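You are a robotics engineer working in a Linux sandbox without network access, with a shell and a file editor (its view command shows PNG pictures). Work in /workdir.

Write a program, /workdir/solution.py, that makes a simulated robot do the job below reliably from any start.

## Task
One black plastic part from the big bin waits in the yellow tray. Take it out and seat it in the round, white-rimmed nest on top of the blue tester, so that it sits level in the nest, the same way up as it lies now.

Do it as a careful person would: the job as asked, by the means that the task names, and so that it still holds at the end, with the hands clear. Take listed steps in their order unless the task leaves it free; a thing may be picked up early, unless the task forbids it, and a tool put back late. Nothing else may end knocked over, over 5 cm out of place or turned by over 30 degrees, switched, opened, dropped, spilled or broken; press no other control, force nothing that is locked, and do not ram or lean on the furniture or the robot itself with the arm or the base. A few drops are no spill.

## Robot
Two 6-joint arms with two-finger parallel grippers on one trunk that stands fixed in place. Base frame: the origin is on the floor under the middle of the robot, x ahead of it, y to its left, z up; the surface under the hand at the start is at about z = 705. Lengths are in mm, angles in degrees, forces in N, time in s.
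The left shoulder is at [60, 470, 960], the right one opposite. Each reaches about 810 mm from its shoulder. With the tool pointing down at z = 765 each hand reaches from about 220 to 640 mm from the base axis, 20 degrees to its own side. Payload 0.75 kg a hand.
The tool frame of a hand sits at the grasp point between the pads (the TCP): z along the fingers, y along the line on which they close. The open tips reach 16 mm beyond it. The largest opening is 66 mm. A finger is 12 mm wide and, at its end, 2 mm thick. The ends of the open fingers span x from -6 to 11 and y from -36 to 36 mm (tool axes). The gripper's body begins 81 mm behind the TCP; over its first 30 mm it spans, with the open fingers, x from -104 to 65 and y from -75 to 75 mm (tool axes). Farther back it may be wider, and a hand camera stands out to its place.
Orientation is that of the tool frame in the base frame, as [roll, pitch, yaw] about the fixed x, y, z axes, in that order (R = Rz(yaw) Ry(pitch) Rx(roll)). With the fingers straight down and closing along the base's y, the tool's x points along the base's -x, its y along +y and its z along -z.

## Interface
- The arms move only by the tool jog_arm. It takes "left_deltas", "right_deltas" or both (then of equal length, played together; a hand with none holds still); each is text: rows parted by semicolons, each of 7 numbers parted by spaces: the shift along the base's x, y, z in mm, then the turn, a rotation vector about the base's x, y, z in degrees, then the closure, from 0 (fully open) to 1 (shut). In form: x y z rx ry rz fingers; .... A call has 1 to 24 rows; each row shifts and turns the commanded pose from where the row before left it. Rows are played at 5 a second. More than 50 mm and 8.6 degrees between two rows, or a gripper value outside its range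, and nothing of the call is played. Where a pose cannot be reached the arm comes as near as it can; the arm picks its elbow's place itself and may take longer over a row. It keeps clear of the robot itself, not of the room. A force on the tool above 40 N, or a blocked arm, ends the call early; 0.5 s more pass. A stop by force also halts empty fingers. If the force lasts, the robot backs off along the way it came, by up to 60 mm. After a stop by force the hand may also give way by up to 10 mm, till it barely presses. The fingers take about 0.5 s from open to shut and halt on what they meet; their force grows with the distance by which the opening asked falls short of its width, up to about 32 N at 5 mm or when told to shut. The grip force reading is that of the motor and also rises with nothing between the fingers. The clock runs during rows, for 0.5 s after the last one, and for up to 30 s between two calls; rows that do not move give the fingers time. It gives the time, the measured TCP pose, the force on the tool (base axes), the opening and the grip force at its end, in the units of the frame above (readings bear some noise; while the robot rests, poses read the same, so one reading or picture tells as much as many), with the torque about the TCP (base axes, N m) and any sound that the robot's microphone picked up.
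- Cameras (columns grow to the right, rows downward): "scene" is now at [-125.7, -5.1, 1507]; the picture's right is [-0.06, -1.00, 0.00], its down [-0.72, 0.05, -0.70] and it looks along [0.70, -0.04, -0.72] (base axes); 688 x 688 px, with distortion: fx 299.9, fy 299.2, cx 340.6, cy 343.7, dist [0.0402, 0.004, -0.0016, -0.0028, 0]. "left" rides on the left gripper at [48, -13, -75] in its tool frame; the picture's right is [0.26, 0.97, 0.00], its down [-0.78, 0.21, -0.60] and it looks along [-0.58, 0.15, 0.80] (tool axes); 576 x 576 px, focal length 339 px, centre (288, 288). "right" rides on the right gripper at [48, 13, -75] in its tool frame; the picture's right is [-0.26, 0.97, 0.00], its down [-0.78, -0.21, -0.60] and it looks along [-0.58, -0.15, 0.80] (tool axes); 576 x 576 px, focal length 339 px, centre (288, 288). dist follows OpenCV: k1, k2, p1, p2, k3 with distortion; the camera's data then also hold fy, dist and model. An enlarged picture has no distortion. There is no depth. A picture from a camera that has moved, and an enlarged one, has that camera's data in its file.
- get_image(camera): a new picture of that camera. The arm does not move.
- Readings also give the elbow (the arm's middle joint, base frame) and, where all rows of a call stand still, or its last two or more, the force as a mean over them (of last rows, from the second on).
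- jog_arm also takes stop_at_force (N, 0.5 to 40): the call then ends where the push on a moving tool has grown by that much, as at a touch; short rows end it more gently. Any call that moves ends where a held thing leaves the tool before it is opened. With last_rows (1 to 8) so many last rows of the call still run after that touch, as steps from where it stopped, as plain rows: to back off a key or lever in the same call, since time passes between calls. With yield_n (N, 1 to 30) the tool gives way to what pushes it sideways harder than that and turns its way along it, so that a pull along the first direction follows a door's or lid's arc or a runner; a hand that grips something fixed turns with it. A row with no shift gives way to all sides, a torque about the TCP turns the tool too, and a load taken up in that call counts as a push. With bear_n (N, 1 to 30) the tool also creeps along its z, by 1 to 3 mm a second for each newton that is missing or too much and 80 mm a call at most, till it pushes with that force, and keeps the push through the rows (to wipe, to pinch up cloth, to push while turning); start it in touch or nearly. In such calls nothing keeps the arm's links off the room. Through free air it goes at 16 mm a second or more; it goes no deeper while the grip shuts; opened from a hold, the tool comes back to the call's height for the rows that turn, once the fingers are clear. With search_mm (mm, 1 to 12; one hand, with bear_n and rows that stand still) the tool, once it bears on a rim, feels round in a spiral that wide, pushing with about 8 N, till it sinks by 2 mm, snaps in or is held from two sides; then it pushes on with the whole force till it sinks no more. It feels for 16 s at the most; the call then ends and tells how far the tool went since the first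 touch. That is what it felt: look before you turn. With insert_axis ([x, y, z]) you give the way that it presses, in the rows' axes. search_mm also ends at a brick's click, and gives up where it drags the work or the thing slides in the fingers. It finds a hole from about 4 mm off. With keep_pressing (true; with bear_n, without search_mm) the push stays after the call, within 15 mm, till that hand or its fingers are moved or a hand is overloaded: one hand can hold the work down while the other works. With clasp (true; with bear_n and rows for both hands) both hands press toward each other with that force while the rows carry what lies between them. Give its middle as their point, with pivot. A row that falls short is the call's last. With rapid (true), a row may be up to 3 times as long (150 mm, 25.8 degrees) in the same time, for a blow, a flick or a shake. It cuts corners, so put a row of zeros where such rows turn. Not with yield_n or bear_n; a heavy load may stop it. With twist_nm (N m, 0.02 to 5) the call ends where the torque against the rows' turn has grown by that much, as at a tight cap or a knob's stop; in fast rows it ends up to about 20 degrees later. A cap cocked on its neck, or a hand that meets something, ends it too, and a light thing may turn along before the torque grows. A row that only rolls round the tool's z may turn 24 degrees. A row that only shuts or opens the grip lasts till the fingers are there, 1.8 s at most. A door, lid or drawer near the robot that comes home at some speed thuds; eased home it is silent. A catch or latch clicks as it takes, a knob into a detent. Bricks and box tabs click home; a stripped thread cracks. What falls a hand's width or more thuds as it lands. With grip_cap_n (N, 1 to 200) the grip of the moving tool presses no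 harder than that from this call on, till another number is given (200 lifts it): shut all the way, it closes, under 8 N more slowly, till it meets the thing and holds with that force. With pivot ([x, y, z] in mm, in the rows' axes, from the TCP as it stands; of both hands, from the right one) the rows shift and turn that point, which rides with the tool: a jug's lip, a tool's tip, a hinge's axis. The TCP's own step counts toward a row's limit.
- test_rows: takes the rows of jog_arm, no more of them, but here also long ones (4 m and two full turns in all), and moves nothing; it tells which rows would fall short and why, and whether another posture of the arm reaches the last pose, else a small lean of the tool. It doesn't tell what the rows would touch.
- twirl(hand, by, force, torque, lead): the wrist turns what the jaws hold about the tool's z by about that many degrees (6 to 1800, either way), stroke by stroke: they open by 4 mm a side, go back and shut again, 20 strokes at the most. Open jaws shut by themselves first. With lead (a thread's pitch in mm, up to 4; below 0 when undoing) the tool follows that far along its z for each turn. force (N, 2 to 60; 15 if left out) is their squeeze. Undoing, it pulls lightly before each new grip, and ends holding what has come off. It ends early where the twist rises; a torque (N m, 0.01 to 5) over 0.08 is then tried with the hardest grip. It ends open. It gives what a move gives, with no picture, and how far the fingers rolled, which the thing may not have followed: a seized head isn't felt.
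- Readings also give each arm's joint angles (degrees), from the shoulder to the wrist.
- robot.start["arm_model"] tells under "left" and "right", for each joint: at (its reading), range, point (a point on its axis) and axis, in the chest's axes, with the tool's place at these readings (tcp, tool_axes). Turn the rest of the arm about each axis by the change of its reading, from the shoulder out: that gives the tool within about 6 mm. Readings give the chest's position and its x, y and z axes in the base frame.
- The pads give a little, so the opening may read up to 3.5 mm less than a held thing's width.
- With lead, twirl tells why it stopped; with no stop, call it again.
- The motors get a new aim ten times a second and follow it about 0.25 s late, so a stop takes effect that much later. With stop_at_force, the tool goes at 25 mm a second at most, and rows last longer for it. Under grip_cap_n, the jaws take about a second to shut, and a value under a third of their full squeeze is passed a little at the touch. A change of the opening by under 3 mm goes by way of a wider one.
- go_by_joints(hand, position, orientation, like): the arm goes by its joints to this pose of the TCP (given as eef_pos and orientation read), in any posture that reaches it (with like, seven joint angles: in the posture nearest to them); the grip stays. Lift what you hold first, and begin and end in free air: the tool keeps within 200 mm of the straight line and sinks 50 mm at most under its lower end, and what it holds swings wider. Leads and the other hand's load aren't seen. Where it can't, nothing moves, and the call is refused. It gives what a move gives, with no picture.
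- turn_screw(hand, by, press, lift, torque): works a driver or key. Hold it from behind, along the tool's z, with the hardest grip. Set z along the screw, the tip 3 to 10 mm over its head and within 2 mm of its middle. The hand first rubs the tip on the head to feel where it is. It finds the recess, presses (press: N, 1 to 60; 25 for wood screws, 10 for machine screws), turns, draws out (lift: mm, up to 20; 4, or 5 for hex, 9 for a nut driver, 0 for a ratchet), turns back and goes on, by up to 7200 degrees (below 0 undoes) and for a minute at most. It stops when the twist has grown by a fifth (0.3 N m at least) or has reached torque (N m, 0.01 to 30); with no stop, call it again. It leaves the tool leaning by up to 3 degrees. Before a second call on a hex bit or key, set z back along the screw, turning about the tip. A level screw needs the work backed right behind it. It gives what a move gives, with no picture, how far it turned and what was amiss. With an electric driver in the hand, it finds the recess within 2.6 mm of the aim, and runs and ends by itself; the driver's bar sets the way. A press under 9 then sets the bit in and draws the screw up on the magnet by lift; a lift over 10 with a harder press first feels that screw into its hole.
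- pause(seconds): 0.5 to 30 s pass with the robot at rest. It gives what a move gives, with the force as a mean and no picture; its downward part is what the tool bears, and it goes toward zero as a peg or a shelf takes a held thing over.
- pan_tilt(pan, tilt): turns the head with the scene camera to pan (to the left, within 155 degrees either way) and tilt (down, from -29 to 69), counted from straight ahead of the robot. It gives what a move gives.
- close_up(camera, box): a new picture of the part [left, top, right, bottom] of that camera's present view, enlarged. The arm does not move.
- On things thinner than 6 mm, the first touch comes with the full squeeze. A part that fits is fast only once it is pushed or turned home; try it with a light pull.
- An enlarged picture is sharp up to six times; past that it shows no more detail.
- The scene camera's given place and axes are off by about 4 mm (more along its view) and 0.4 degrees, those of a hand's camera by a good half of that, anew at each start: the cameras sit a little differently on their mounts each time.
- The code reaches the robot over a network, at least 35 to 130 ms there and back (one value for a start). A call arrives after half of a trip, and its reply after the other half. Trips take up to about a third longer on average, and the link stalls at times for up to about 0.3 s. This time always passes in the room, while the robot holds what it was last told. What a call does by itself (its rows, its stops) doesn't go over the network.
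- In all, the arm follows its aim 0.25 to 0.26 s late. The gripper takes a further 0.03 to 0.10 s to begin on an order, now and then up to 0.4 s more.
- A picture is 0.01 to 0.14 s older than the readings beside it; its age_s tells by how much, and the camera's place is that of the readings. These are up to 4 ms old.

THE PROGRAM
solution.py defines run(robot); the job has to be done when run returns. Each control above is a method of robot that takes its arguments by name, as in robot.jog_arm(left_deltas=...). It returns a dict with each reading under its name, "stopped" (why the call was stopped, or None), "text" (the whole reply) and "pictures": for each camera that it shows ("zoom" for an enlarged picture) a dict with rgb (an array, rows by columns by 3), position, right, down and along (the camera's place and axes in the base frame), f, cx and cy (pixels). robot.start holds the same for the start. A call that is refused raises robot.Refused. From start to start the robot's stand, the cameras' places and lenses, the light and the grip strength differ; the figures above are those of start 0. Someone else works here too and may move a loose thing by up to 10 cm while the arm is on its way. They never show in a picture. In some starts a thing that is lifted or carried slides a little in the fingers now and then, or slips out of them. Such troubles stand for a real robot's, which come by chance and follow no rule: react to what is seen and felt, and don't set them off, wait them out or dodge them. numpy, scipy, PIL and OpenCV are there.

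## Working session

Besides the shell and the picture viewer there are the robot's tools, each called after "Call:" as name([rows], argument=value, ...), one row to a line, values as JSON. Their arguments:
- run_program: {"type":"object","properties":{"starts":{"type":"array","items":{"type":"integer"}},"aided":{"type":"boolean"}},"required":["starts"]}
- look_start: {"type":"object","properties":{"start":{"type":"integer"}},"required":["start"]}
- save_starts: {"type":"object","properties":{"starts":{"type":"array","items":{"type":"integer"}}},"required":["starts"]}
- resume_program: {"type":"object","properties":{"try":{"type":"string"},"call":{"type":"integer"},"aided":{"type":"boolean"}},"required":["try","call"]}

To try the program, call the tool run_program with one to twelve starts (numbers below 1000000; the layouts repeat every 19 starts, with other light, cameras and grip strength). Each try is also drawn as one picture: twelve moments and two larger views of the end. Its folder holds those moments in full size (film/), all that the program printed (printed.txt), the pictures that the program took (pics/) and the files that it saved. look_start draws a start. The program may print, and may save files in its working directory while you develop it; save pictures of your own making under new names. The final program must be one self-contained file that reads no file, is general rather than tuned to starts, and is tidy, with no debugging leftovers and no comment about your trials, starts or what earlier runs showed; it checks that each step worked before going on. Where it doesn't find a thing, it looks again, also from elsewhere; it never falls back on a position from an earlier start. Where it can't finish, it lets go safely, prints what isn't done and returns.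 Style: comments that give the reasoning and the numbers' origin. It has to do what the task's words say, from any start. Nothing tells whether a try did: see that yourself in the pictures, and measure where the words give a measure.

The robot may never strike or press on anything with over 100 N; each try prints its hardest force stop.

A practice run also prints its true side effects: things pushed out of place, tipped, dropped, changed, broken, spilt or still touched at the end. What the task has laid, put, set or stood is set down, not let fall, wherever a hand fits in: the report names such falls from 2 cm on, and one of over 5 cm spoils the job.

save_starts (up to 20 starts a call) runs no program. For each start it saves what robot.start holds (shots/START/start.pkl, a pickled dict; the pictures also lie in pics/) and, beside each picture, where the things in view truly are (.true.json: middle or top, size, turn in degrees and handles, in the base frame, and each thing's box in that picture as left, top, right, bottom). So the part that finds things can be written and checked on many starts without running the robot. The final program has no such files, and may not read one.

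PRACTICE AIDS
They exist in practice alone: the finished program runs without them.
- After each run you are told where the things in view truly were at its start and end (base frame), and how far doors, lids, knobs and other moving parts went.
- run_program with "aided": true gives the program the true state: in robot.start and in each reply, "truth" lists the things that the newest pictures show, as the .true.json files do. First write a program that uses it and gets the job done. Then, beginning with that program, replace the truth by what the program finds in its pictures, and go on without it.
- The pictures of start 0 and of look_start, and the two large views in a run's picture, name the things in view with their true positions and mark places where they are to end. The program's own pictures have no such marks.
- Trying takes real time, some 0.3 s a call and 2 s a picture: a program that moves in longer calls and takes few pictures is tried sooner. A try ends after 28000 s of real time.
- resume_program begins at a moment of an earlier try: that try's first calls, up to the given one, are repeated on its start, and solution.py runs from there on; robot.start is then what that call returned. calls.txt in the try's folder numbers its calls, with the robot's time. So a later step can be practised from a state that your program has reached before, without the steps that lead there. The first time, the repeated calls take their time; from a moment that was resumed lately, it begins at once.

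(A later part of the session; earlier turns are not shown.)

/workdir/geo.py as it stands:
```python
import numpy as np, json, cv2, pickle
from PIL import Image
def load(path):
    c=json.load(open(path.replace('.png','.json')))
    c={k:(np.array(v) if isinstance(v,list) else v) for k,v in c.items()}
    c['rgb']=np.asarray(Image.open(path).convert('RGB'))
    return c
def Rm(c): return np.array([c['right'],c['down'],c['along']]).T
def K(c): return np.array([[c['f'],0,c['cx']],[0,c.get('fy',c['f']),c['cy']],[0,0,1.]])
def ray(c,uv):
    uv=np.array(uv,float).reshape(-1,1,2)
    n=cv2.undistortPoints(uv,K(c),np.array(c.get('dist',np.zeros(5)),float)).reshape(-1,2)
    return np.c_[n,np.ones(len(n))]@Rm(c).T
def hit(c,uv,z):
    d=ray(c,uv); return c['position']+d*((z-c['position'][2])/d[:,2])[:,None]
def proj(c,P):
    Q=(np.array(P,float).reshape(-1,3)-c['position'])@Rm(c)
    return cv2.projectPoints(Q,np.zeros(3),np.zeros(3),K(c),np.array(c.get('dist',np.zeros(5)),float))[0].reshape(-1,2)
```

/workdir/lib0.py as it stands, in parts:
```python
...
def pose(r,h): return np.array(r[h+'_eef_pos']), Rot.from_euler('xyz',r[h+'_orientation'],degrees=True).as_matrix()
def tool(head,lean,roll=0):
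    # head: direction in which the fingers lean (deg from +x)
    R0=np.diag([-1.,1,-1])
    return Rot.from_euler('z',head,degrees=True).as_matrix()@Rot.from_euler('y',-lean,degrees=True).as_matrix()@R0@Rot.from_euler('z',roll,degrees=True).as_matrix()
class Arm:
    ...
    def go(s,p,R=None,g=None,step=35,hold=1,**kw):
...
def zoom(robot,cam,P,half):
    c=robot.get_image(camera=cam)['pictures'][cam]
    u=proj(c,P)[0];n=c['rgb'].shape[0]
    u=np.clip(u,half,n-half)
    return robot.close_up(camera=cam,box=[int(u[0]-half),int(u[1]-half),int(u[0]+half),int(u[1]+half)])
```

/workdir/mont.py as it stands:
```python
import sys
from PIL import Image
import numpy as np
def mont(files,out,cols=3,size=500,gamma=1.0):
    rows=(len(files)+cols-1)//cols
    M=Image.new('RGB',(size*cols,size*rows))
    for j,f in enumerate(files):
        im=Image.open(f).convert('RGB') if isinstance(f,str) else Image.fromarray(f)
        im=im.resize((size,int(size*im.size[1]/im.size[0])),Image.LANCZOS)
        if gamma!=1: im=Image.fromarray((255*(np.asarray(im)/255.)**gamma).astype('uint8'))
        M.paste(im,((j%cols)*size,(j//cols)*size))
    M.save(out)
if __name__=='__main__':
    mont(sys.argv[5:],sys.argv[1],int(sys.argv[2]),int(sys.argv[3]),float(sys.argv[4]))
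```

View /workdir/pics/m.png

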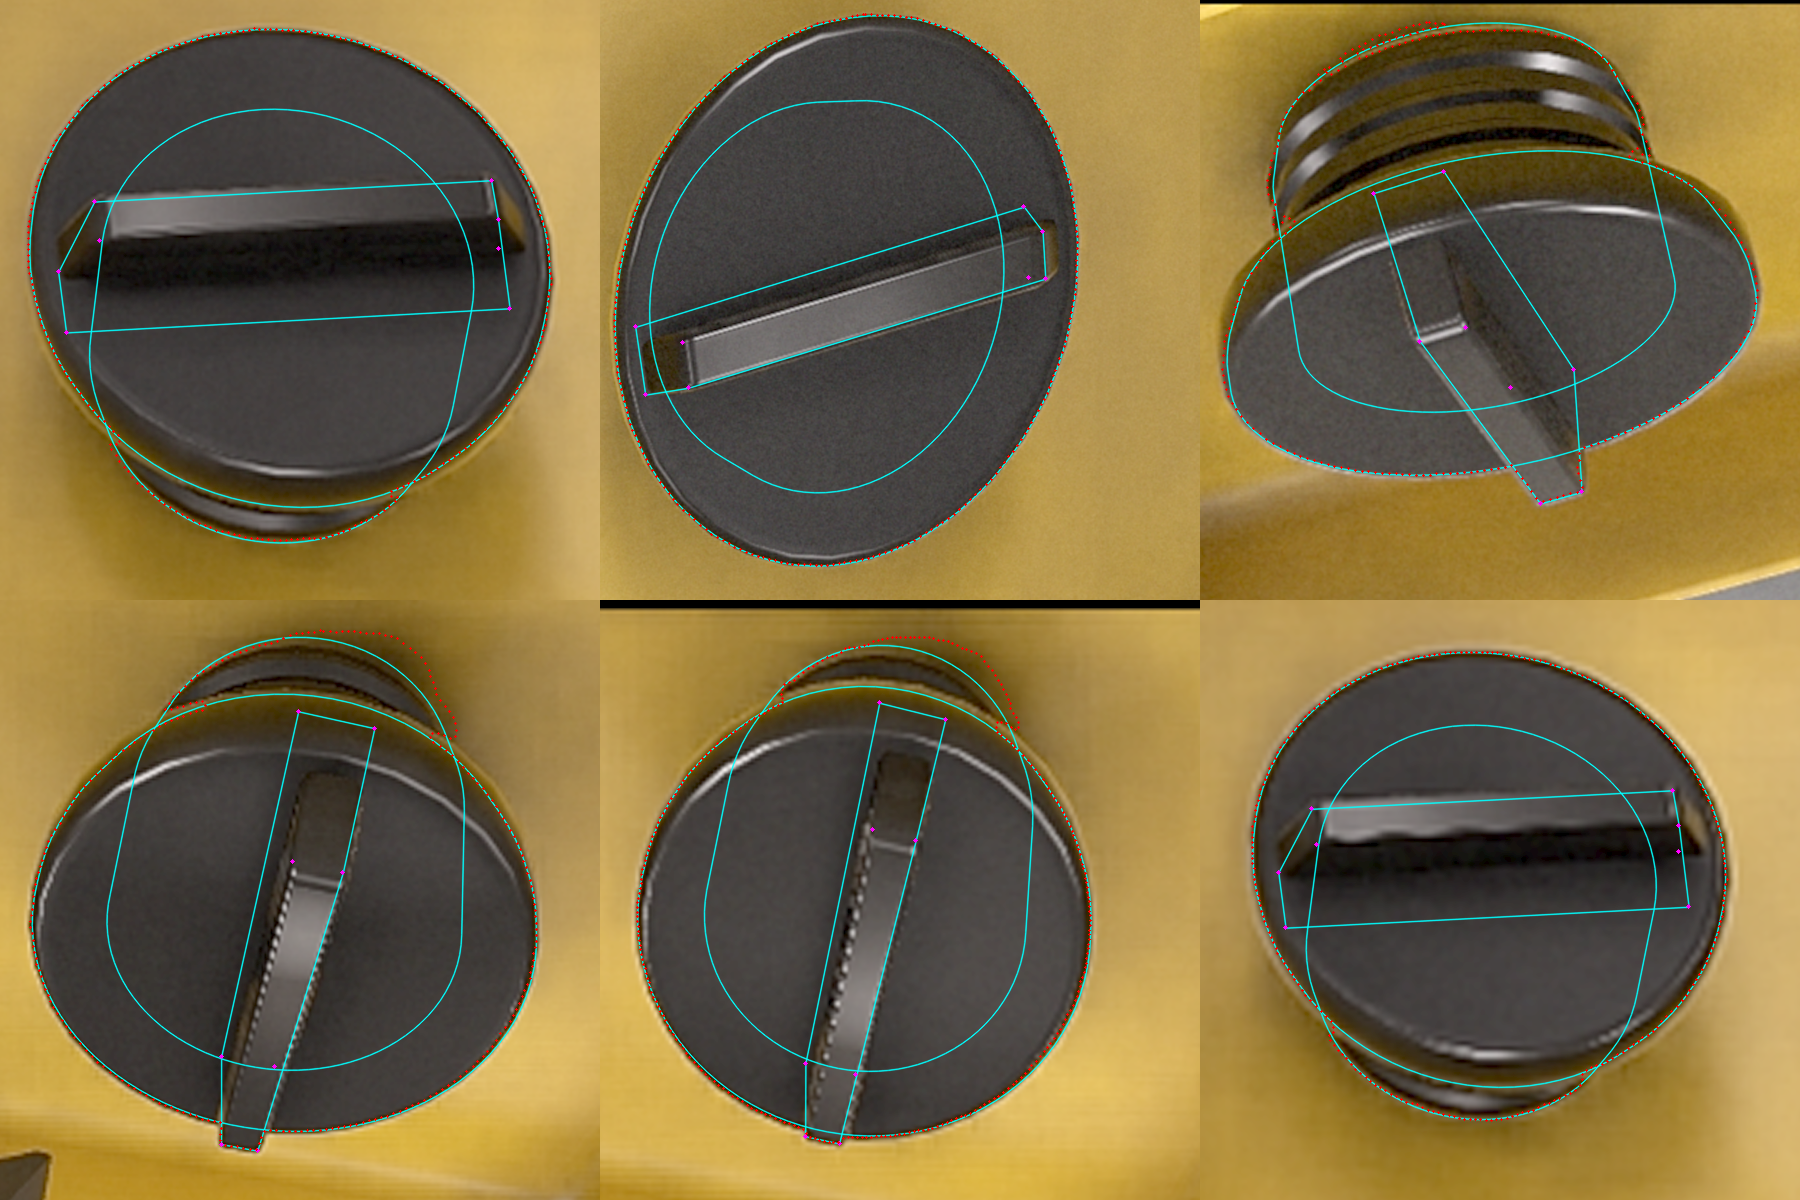

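```bash
cd /workdir; cat > mounts.py <<'EOF'
from geo import *
from scipy.spatial.transform import Rotation as Rot
import mont
np.set_printoptions(precision=2,suppress=True,linewidth=200)
ims=[]
for i in range(19):
    s=pickle.load(open(f'shots/{i}/start.pkl','rb'))
    for h in ['left','right']:
        p=np.array(s[h+'_eef_pos']);R=Rot.from_euler('xyz',s[h+'_orientation'],degrees=True).as_matrix()
        c=s['pictures'][h]
        print(i,h,R.T@(c['position']-p),R.T@c['along'],R.T@c['right'],c['f'],c['cx'],'dist' in c)
        if h=='left' and i<12:
            im=(255*(c['rgb']/255.)**0.5).astype('uint8').copy()
            g=s[h+'_finger_gap']/2
            for P in [[x,y,16] for x in(-6,6) for y in(-g,g)]:
                u=proj(c,p+R@np.array(P))[0]
                cv2.circle(im,(int(u[0]),int(u[1])),2,(255,0,0),-1)
            ims.append(im[120:330,100:500])
M=np.vstack([np.hstack(ims[j:j+3]) for j in range(0,12,3)])
Image.fromarray(M).resize((1800,1260),Image.LANCZOS).save('pics/m.png')
EOF
python3 mounts.py
```

```text
0 left [ 48.1  -12.37 -74.42] [-0.58  0.15  0.8 ] [0.26 0.97 0.  ] 339.3 288.0 False
0 right [ 47.22  12.01 -74.74] [-0.58 -0.15  0.8 ] [-0.26  0.97  0.  ] 339.3 288.0 False
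1 left [ 47.09 -12.29 -74.6 ] [-0.58  0.15  0.8 ] [0.25 0.97 0.  ] 339.3 288.0 False
1 right [ 48.73  12.8  -74.52] [-0.58 -0.15  0.8 ] [-0.26  0.97  0.  ] 339.3 288.0 False
2 left [ 47.43 -13.3  -74.43] [-0.58  0.15  0.8 ] [ 0.26  0.97 -0.  ] 339.3 288.0 False
2 right [ 47.27  13.43 -74.47] [-0.58 -0.15  0.8 ] [-0.26  0.97 -0.  ] 339.3 288.0 False
3 left [ 47.8  -11.86 -74.25] [-0.58  0.15  0.8 ] [ 0.26  0.97 -0.  ] 339.3 288.0 False
3 right [ 47.89  11.92 -74.48] [-0.58 -0.15  0.8 ] [-0.26  0.97 -0.  ] 339.3 288.0 False
4 left [ 47.67 -12.   -74.68] [-0.58  0.15  0.8 ] [ 0.26  0.97 -0.  ] 339.3 288.0 False
4 right [ 47.9   11.83 -74.87] [-0.58 -0.15  0.8 ] [-0.26  0.97 -0.  ] 339.3 288.0 False
5 left [ 47.05 -13.18 -74.39] [-0.58  0.15  0.8 ] [ 0.26  0.97 -0.  ] 339.3 288.0 False
5 right [ 47.73  13.43 -74.81] [-0.58 -0.15  0.8 ] [-0.26  0.97  0.  ] 339.3 288.0 False
6 left [ 46.89 -12.31 -74.11] [-0.58  0.15  0.8 ] [ 0.26  0.97 -0.  ] 339.3 288.0 False
6 right [ 48.7  12.6 -75. ] [-0.58 -0.15  0.8 ] [-0.26  0.97  0.  ] 339.3 288.0 False
7 left [ 46.82 -13.36 -74.19] [-0.58  0.15  0.8 ] [0.26 0.97 0.  ] 339.3 288.0 False
7 right [ 47.8   13.4  -74.91] [-0.58 -0.15  0.8 ] [-0.26  0.97  0.  ] 339.3 288.0 False
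8 left [ 47.33 -12.6  -74.43] [-0.58  0.15  0.8 ] [0.26 0.97 0.  ] 339.3 288.0 False
8 right [ 48.42  12.51 -74.83] [-0.58 -0.15  0.8 ] [-0.26  0.97  0.  ] 339.3 288.0 False
9 left [ 47.23 -13.59 -74.36] [-0.58  0.15  0.8 ] [ 0.26  0.97 -0.  ] 339.3 288.0 False
9 right [ 47.7   13.67 -74.84] [-0.58 -0.15  0.8 ] [-0.26  0.97  0.  ] 339.3 288.0 False
10 left [ 47.53 -12.23 -74.5 ] [-0.58  0.15  0.8 ] [0.26 0.97 0.  ] 339.3 288.0 False
10 right [ 47.73  12.06 -74.87] [-0.58 -0.15  0.8 ] [-0.26  0.97  0.  ] 339.3 288.0 False
11 left [ 48.12 -11.92 -74.29] [-0.58  0.15  0.8 ] [ 0.25  0.97 -0.  ] 339.3 288.0 False
11 right [ 47.49  11.81 -75.03] [-0.58 -0.15  0.8 ] [-0.26  0.97  0.  ] 339.3 288.0 False
12 left [ 47.35 -13.04 -74.14] [-0.58  0.15  0.8 ] [ 0.26  0.97 -0.  ] 339.3 288.0 False
12 right [ 47.8   13.5  -74.91] [-0.58 -0.15  0.8 ] [-0.25  0.97 -0.  ] 339.3 288.0 False
13 left [ 47.3  -11.67 -74.42] [-0.58  0.15  0.8 ] [ 0.25  0.97 -0.  ] 339.3 288.0 False
13 right [ 48.48  12.05 -74.5 ] [-0.58 -0.15  0.8 ] [-0.26  0.97 -0.  ] 339.3 288.0 False
14 left [ 47.85 -13.25 -74.8 ] [-0.58  0.15  0.8 ] [ 0.26  0.97 -0.  ] 339.3 288.0 False
14 right [ 47.13  12.8  -75.03] [-0.58 -0.15  0.8 ] [-0.26  0.97 -0.  ] 339.3 288.0 False
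15 left [ 47.43 -13.23 -74.81] [-0.58  0.15  0.8 ] [ 0.25  0.97 -0.  ] 339.3 288.0 False
15 right [ 47.4   13.5  -74.52] [-0.58 -0.15  0.8 ] [-0.26  0.97 -0.  ] 339.3 288.0 False
16 left [ 47.76 -13.1  -74.85] [-0.58  0.15  0.8 ] [0.26 0.97 0.  ] 339.3 288.0 False
16 right [ 47.59  13.35 -74.87] [-0.58 -0.15  0.8 ] [-0.26  0.97  0.  ] 339.3 288.0 False
17 left [ 47.93 -12.2  -74.42] [-0.58  0.15  0.8 ] [0.25 0.97 0.  ] 339.3 288.0 False
17 right [ 47.82  11.62 -74.69] [-0.58 -0.15  0.8 ] [-0.26  0.97  0.  ] 339.3 288.0 False
18 left [ 47.4  -13.16 -74.46] [-0.57  0.15  0.8 ] [ 0.26  0.97 -0.  ] 339.3 288.0 False
18 right [ 47.02  13.35 -74.79] [-0.57 -0.15  0.8 ] [-0.26  0.97  0.  ] 339.3 288.0 False
```

View /workdir/pics/m.png

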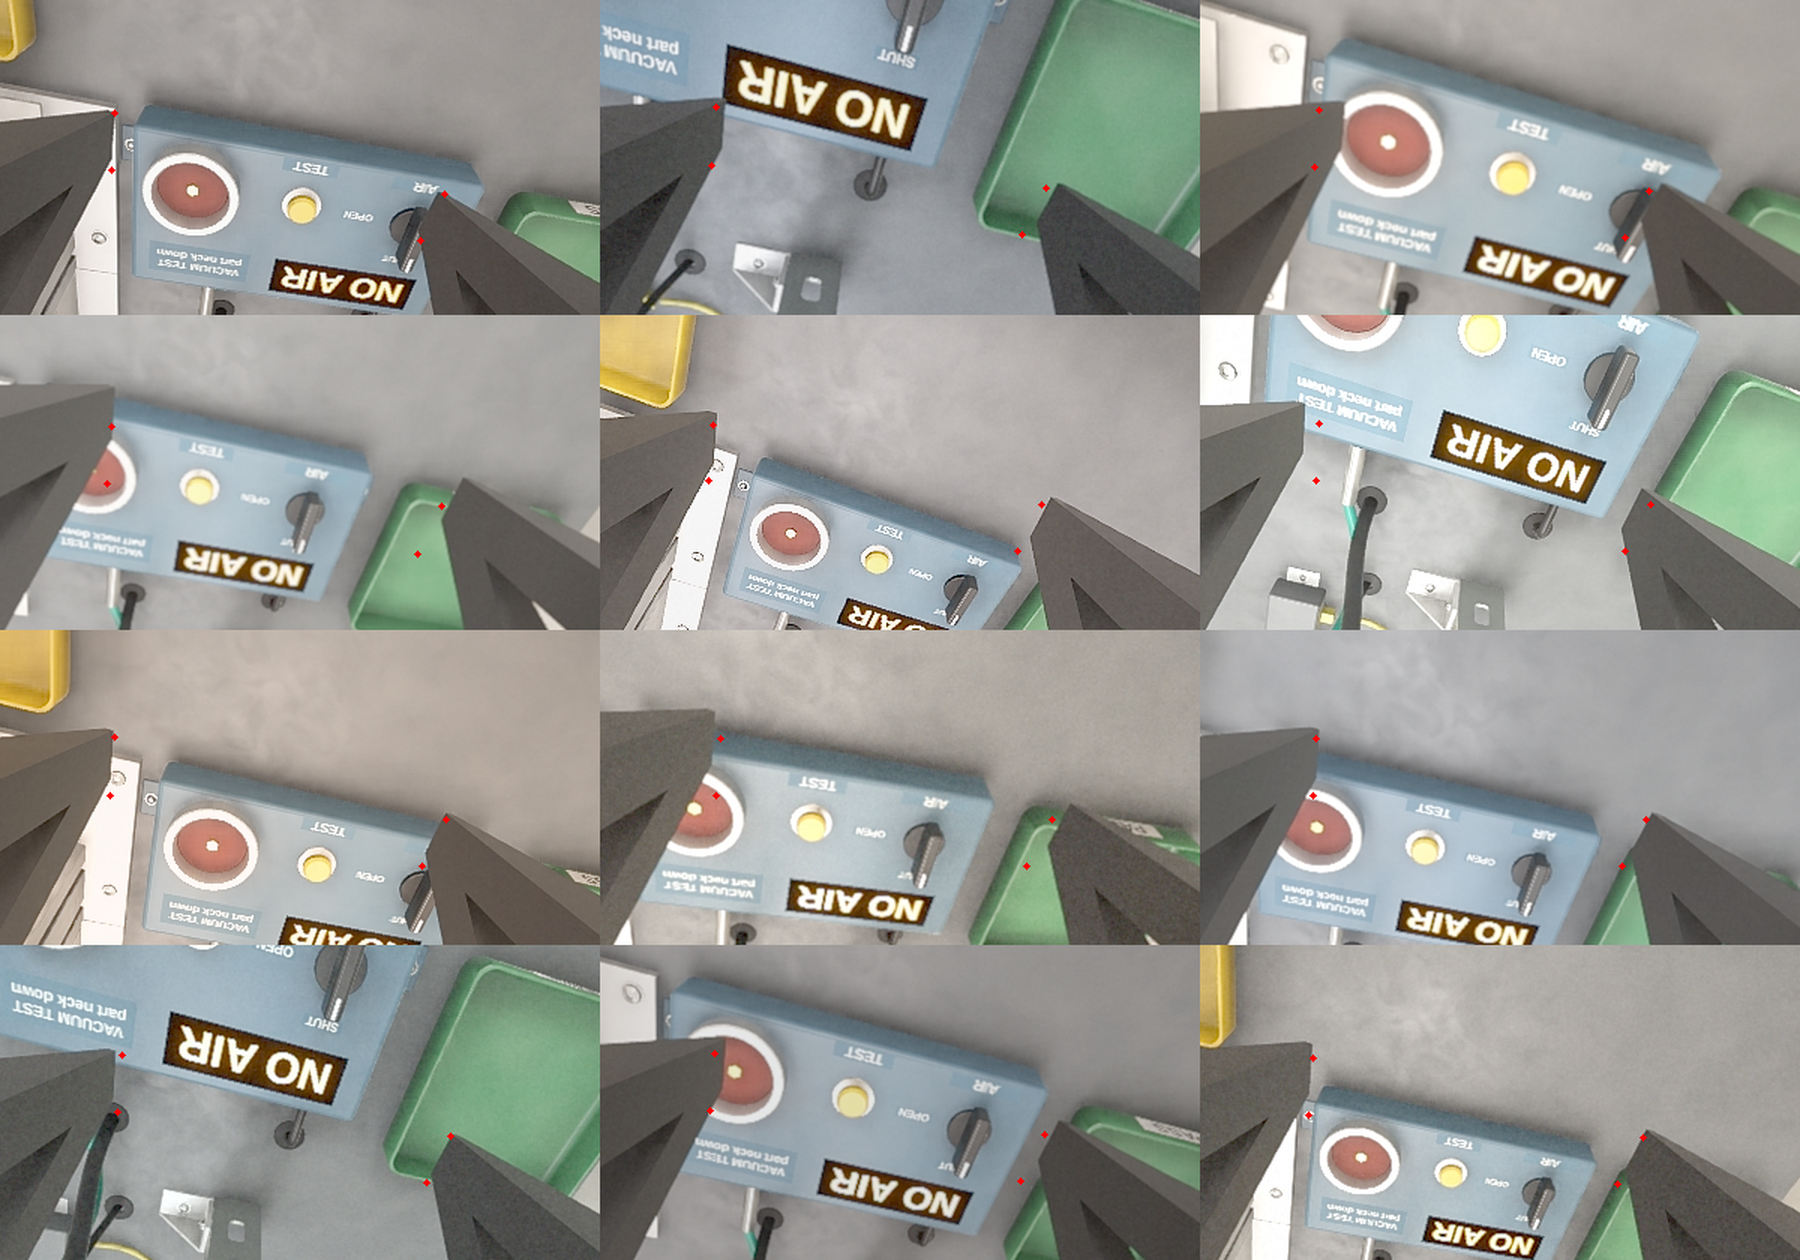

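```bash
cd /workdir; cat lib0.py > solution.py; cat >> solution.py <<'EOF'
class Log:
    def __init__(s,robot): s.r=robot;s.start=robot.start;s.n=0;s.log=[];s.T={};s.Refused=robot.Refused;s.upd(robot.start,'start',{})
    def upd(s,r,name,kw):
        s.log.append((s.n,name,kw,{k:v for k,v in r.items() if k not in('pictures','text')}))
        ps=[t for t in r.get('truth',[]) if t['name']=='black plastic part' and t['centre'][1]>-450]
        for t in r.get('truth',[]):
            if t['name']!='black plastic part': s.T[t['name']]=t
        if ps:
            t=ps[0];o=s.T.get('part')
            if o is None or np.abs(np.array(o['centre'])-t['centre']).max()>0.5 or o['yaw']!=t['yaw'] or o['tilt']!=t['tilt']: print('   TRUTH',s.n,t['centre'],t['yaw'],t['tilt'],'tray',s.T['yellow tray']['centre'],s.T['yellow tray']['yaw'])
            s.T['part']=t
    def __getattr__(s,name):
        def f(**kw):
            s.n+=1;r=getattr(s.r,name)(**kw);s.upd(r,name,kw);return r
        return f
def run(robot):
    robot=Log(robot)
    try: job(robot)
    finally: pickle.dump(robot.log,open('log.pkl','wb'))
def job(robot):
    T=robot.T
    L=Arm(robot,'left');R=Arm(robot,'right')
    R.go([290,-400,980],tool(17,0))
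    L.go([290,330,980],tool(-30,0))
    N=np.array(T['tester nest']['top']);P=np.array(T['part']['centre'])
    zoom(robot,'scene',P,45);zoom(robot,'scene',N,45)
    robot.get_image(camera='right');R.go(R.p,g=0.6,hold=3);robot.get_image(camera='right')
    robot.get_image(camera='left');L.go(L.p,g=0.6,hold=3);robot.get_image(camera='left')
    def plan():
        P=np.array(T['part']['centre']);h=(T['part']['yaw']+150)%180-150
        u=np.array([np.cos(np.radians(h)),np.sin(np.radians(h)),0])
        for lean in range(18,42,2):
            if np.linalg.norm(P+[0,0,30]-tool(h,lean)[:,2]*200-[60,470,960])<580: break
        return P,h,u,lean
    P,h,u,lean=plan()
    L.go([300,120,900],tool(h,lean));robot.get_image(camera='left')
    P,h,u,lean=plan()
    L.go(P+[0,0,120]-u*30,tool(h,lean));robot.get_image(camera='left')
    P,h,u,lean=plan()
    L.go(P+[0,0,60]-u*3,tool(h,lean));robot.get_image(camera='left')
    P,h,u,lean=plan()
    L.go(P+[0,0,45]-u*3,tool(h,lean));robot.get_image(camera='left')
    r=L.go(P+[0,0,16]-u*3,step=2.5,stop_at_force=6,hold=0);print(r['text'][:300]);robot.get_image(camera='left')
    L.p=pose(r,'left')[0]
    L.go(L.p,g=1,hold=4);robot.get_image(camera='left')
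    L.go(L.p+[0,0,65]);robot.get_image(camera='left')
    hn=np.degrees(np.arctan2(N[1]-470,N[0]-60))
    L.go([N[0]-90,N[1],L.p[2]+5],tool(hn,lean),step=25);robot.get_image(camera='left')
    un=np.array([np.cos(np.radians(hn)),np.sin(np.radians(hn)),0])
    L.go(N-3*un+[0,0,80],step=25);robot.get_image(camera='left')
    d=N-T['part']['centre'];d[2]=0
    if np.linalg.norm(d)<20:
        L.go(L.p+d+[0,0,-20]);robot.get_image(camera='left');zoom(robot,'scene',N,45)
        d=N-T['part']['centre'];d[2]=0
        L.go(L.p+d+[0,0,-5]);robot.get_image(camera='left')
        r=L.go(L.p+[0,0,-35],step=2.5,stop_at_force=6,hold=0);robot.get_image(camera='left')
        L.p=pose(r,'left')[0]
    L.go(L.p,g=0.6,hold=3);robot.get_image(camera='left')
    L.go(L.p+[0,0,70]);robot.get_image(camera='left')
    L.go([290,330,980]);zoom(robot,'scene',N,45)
EOF
```

```text
(no output)
```

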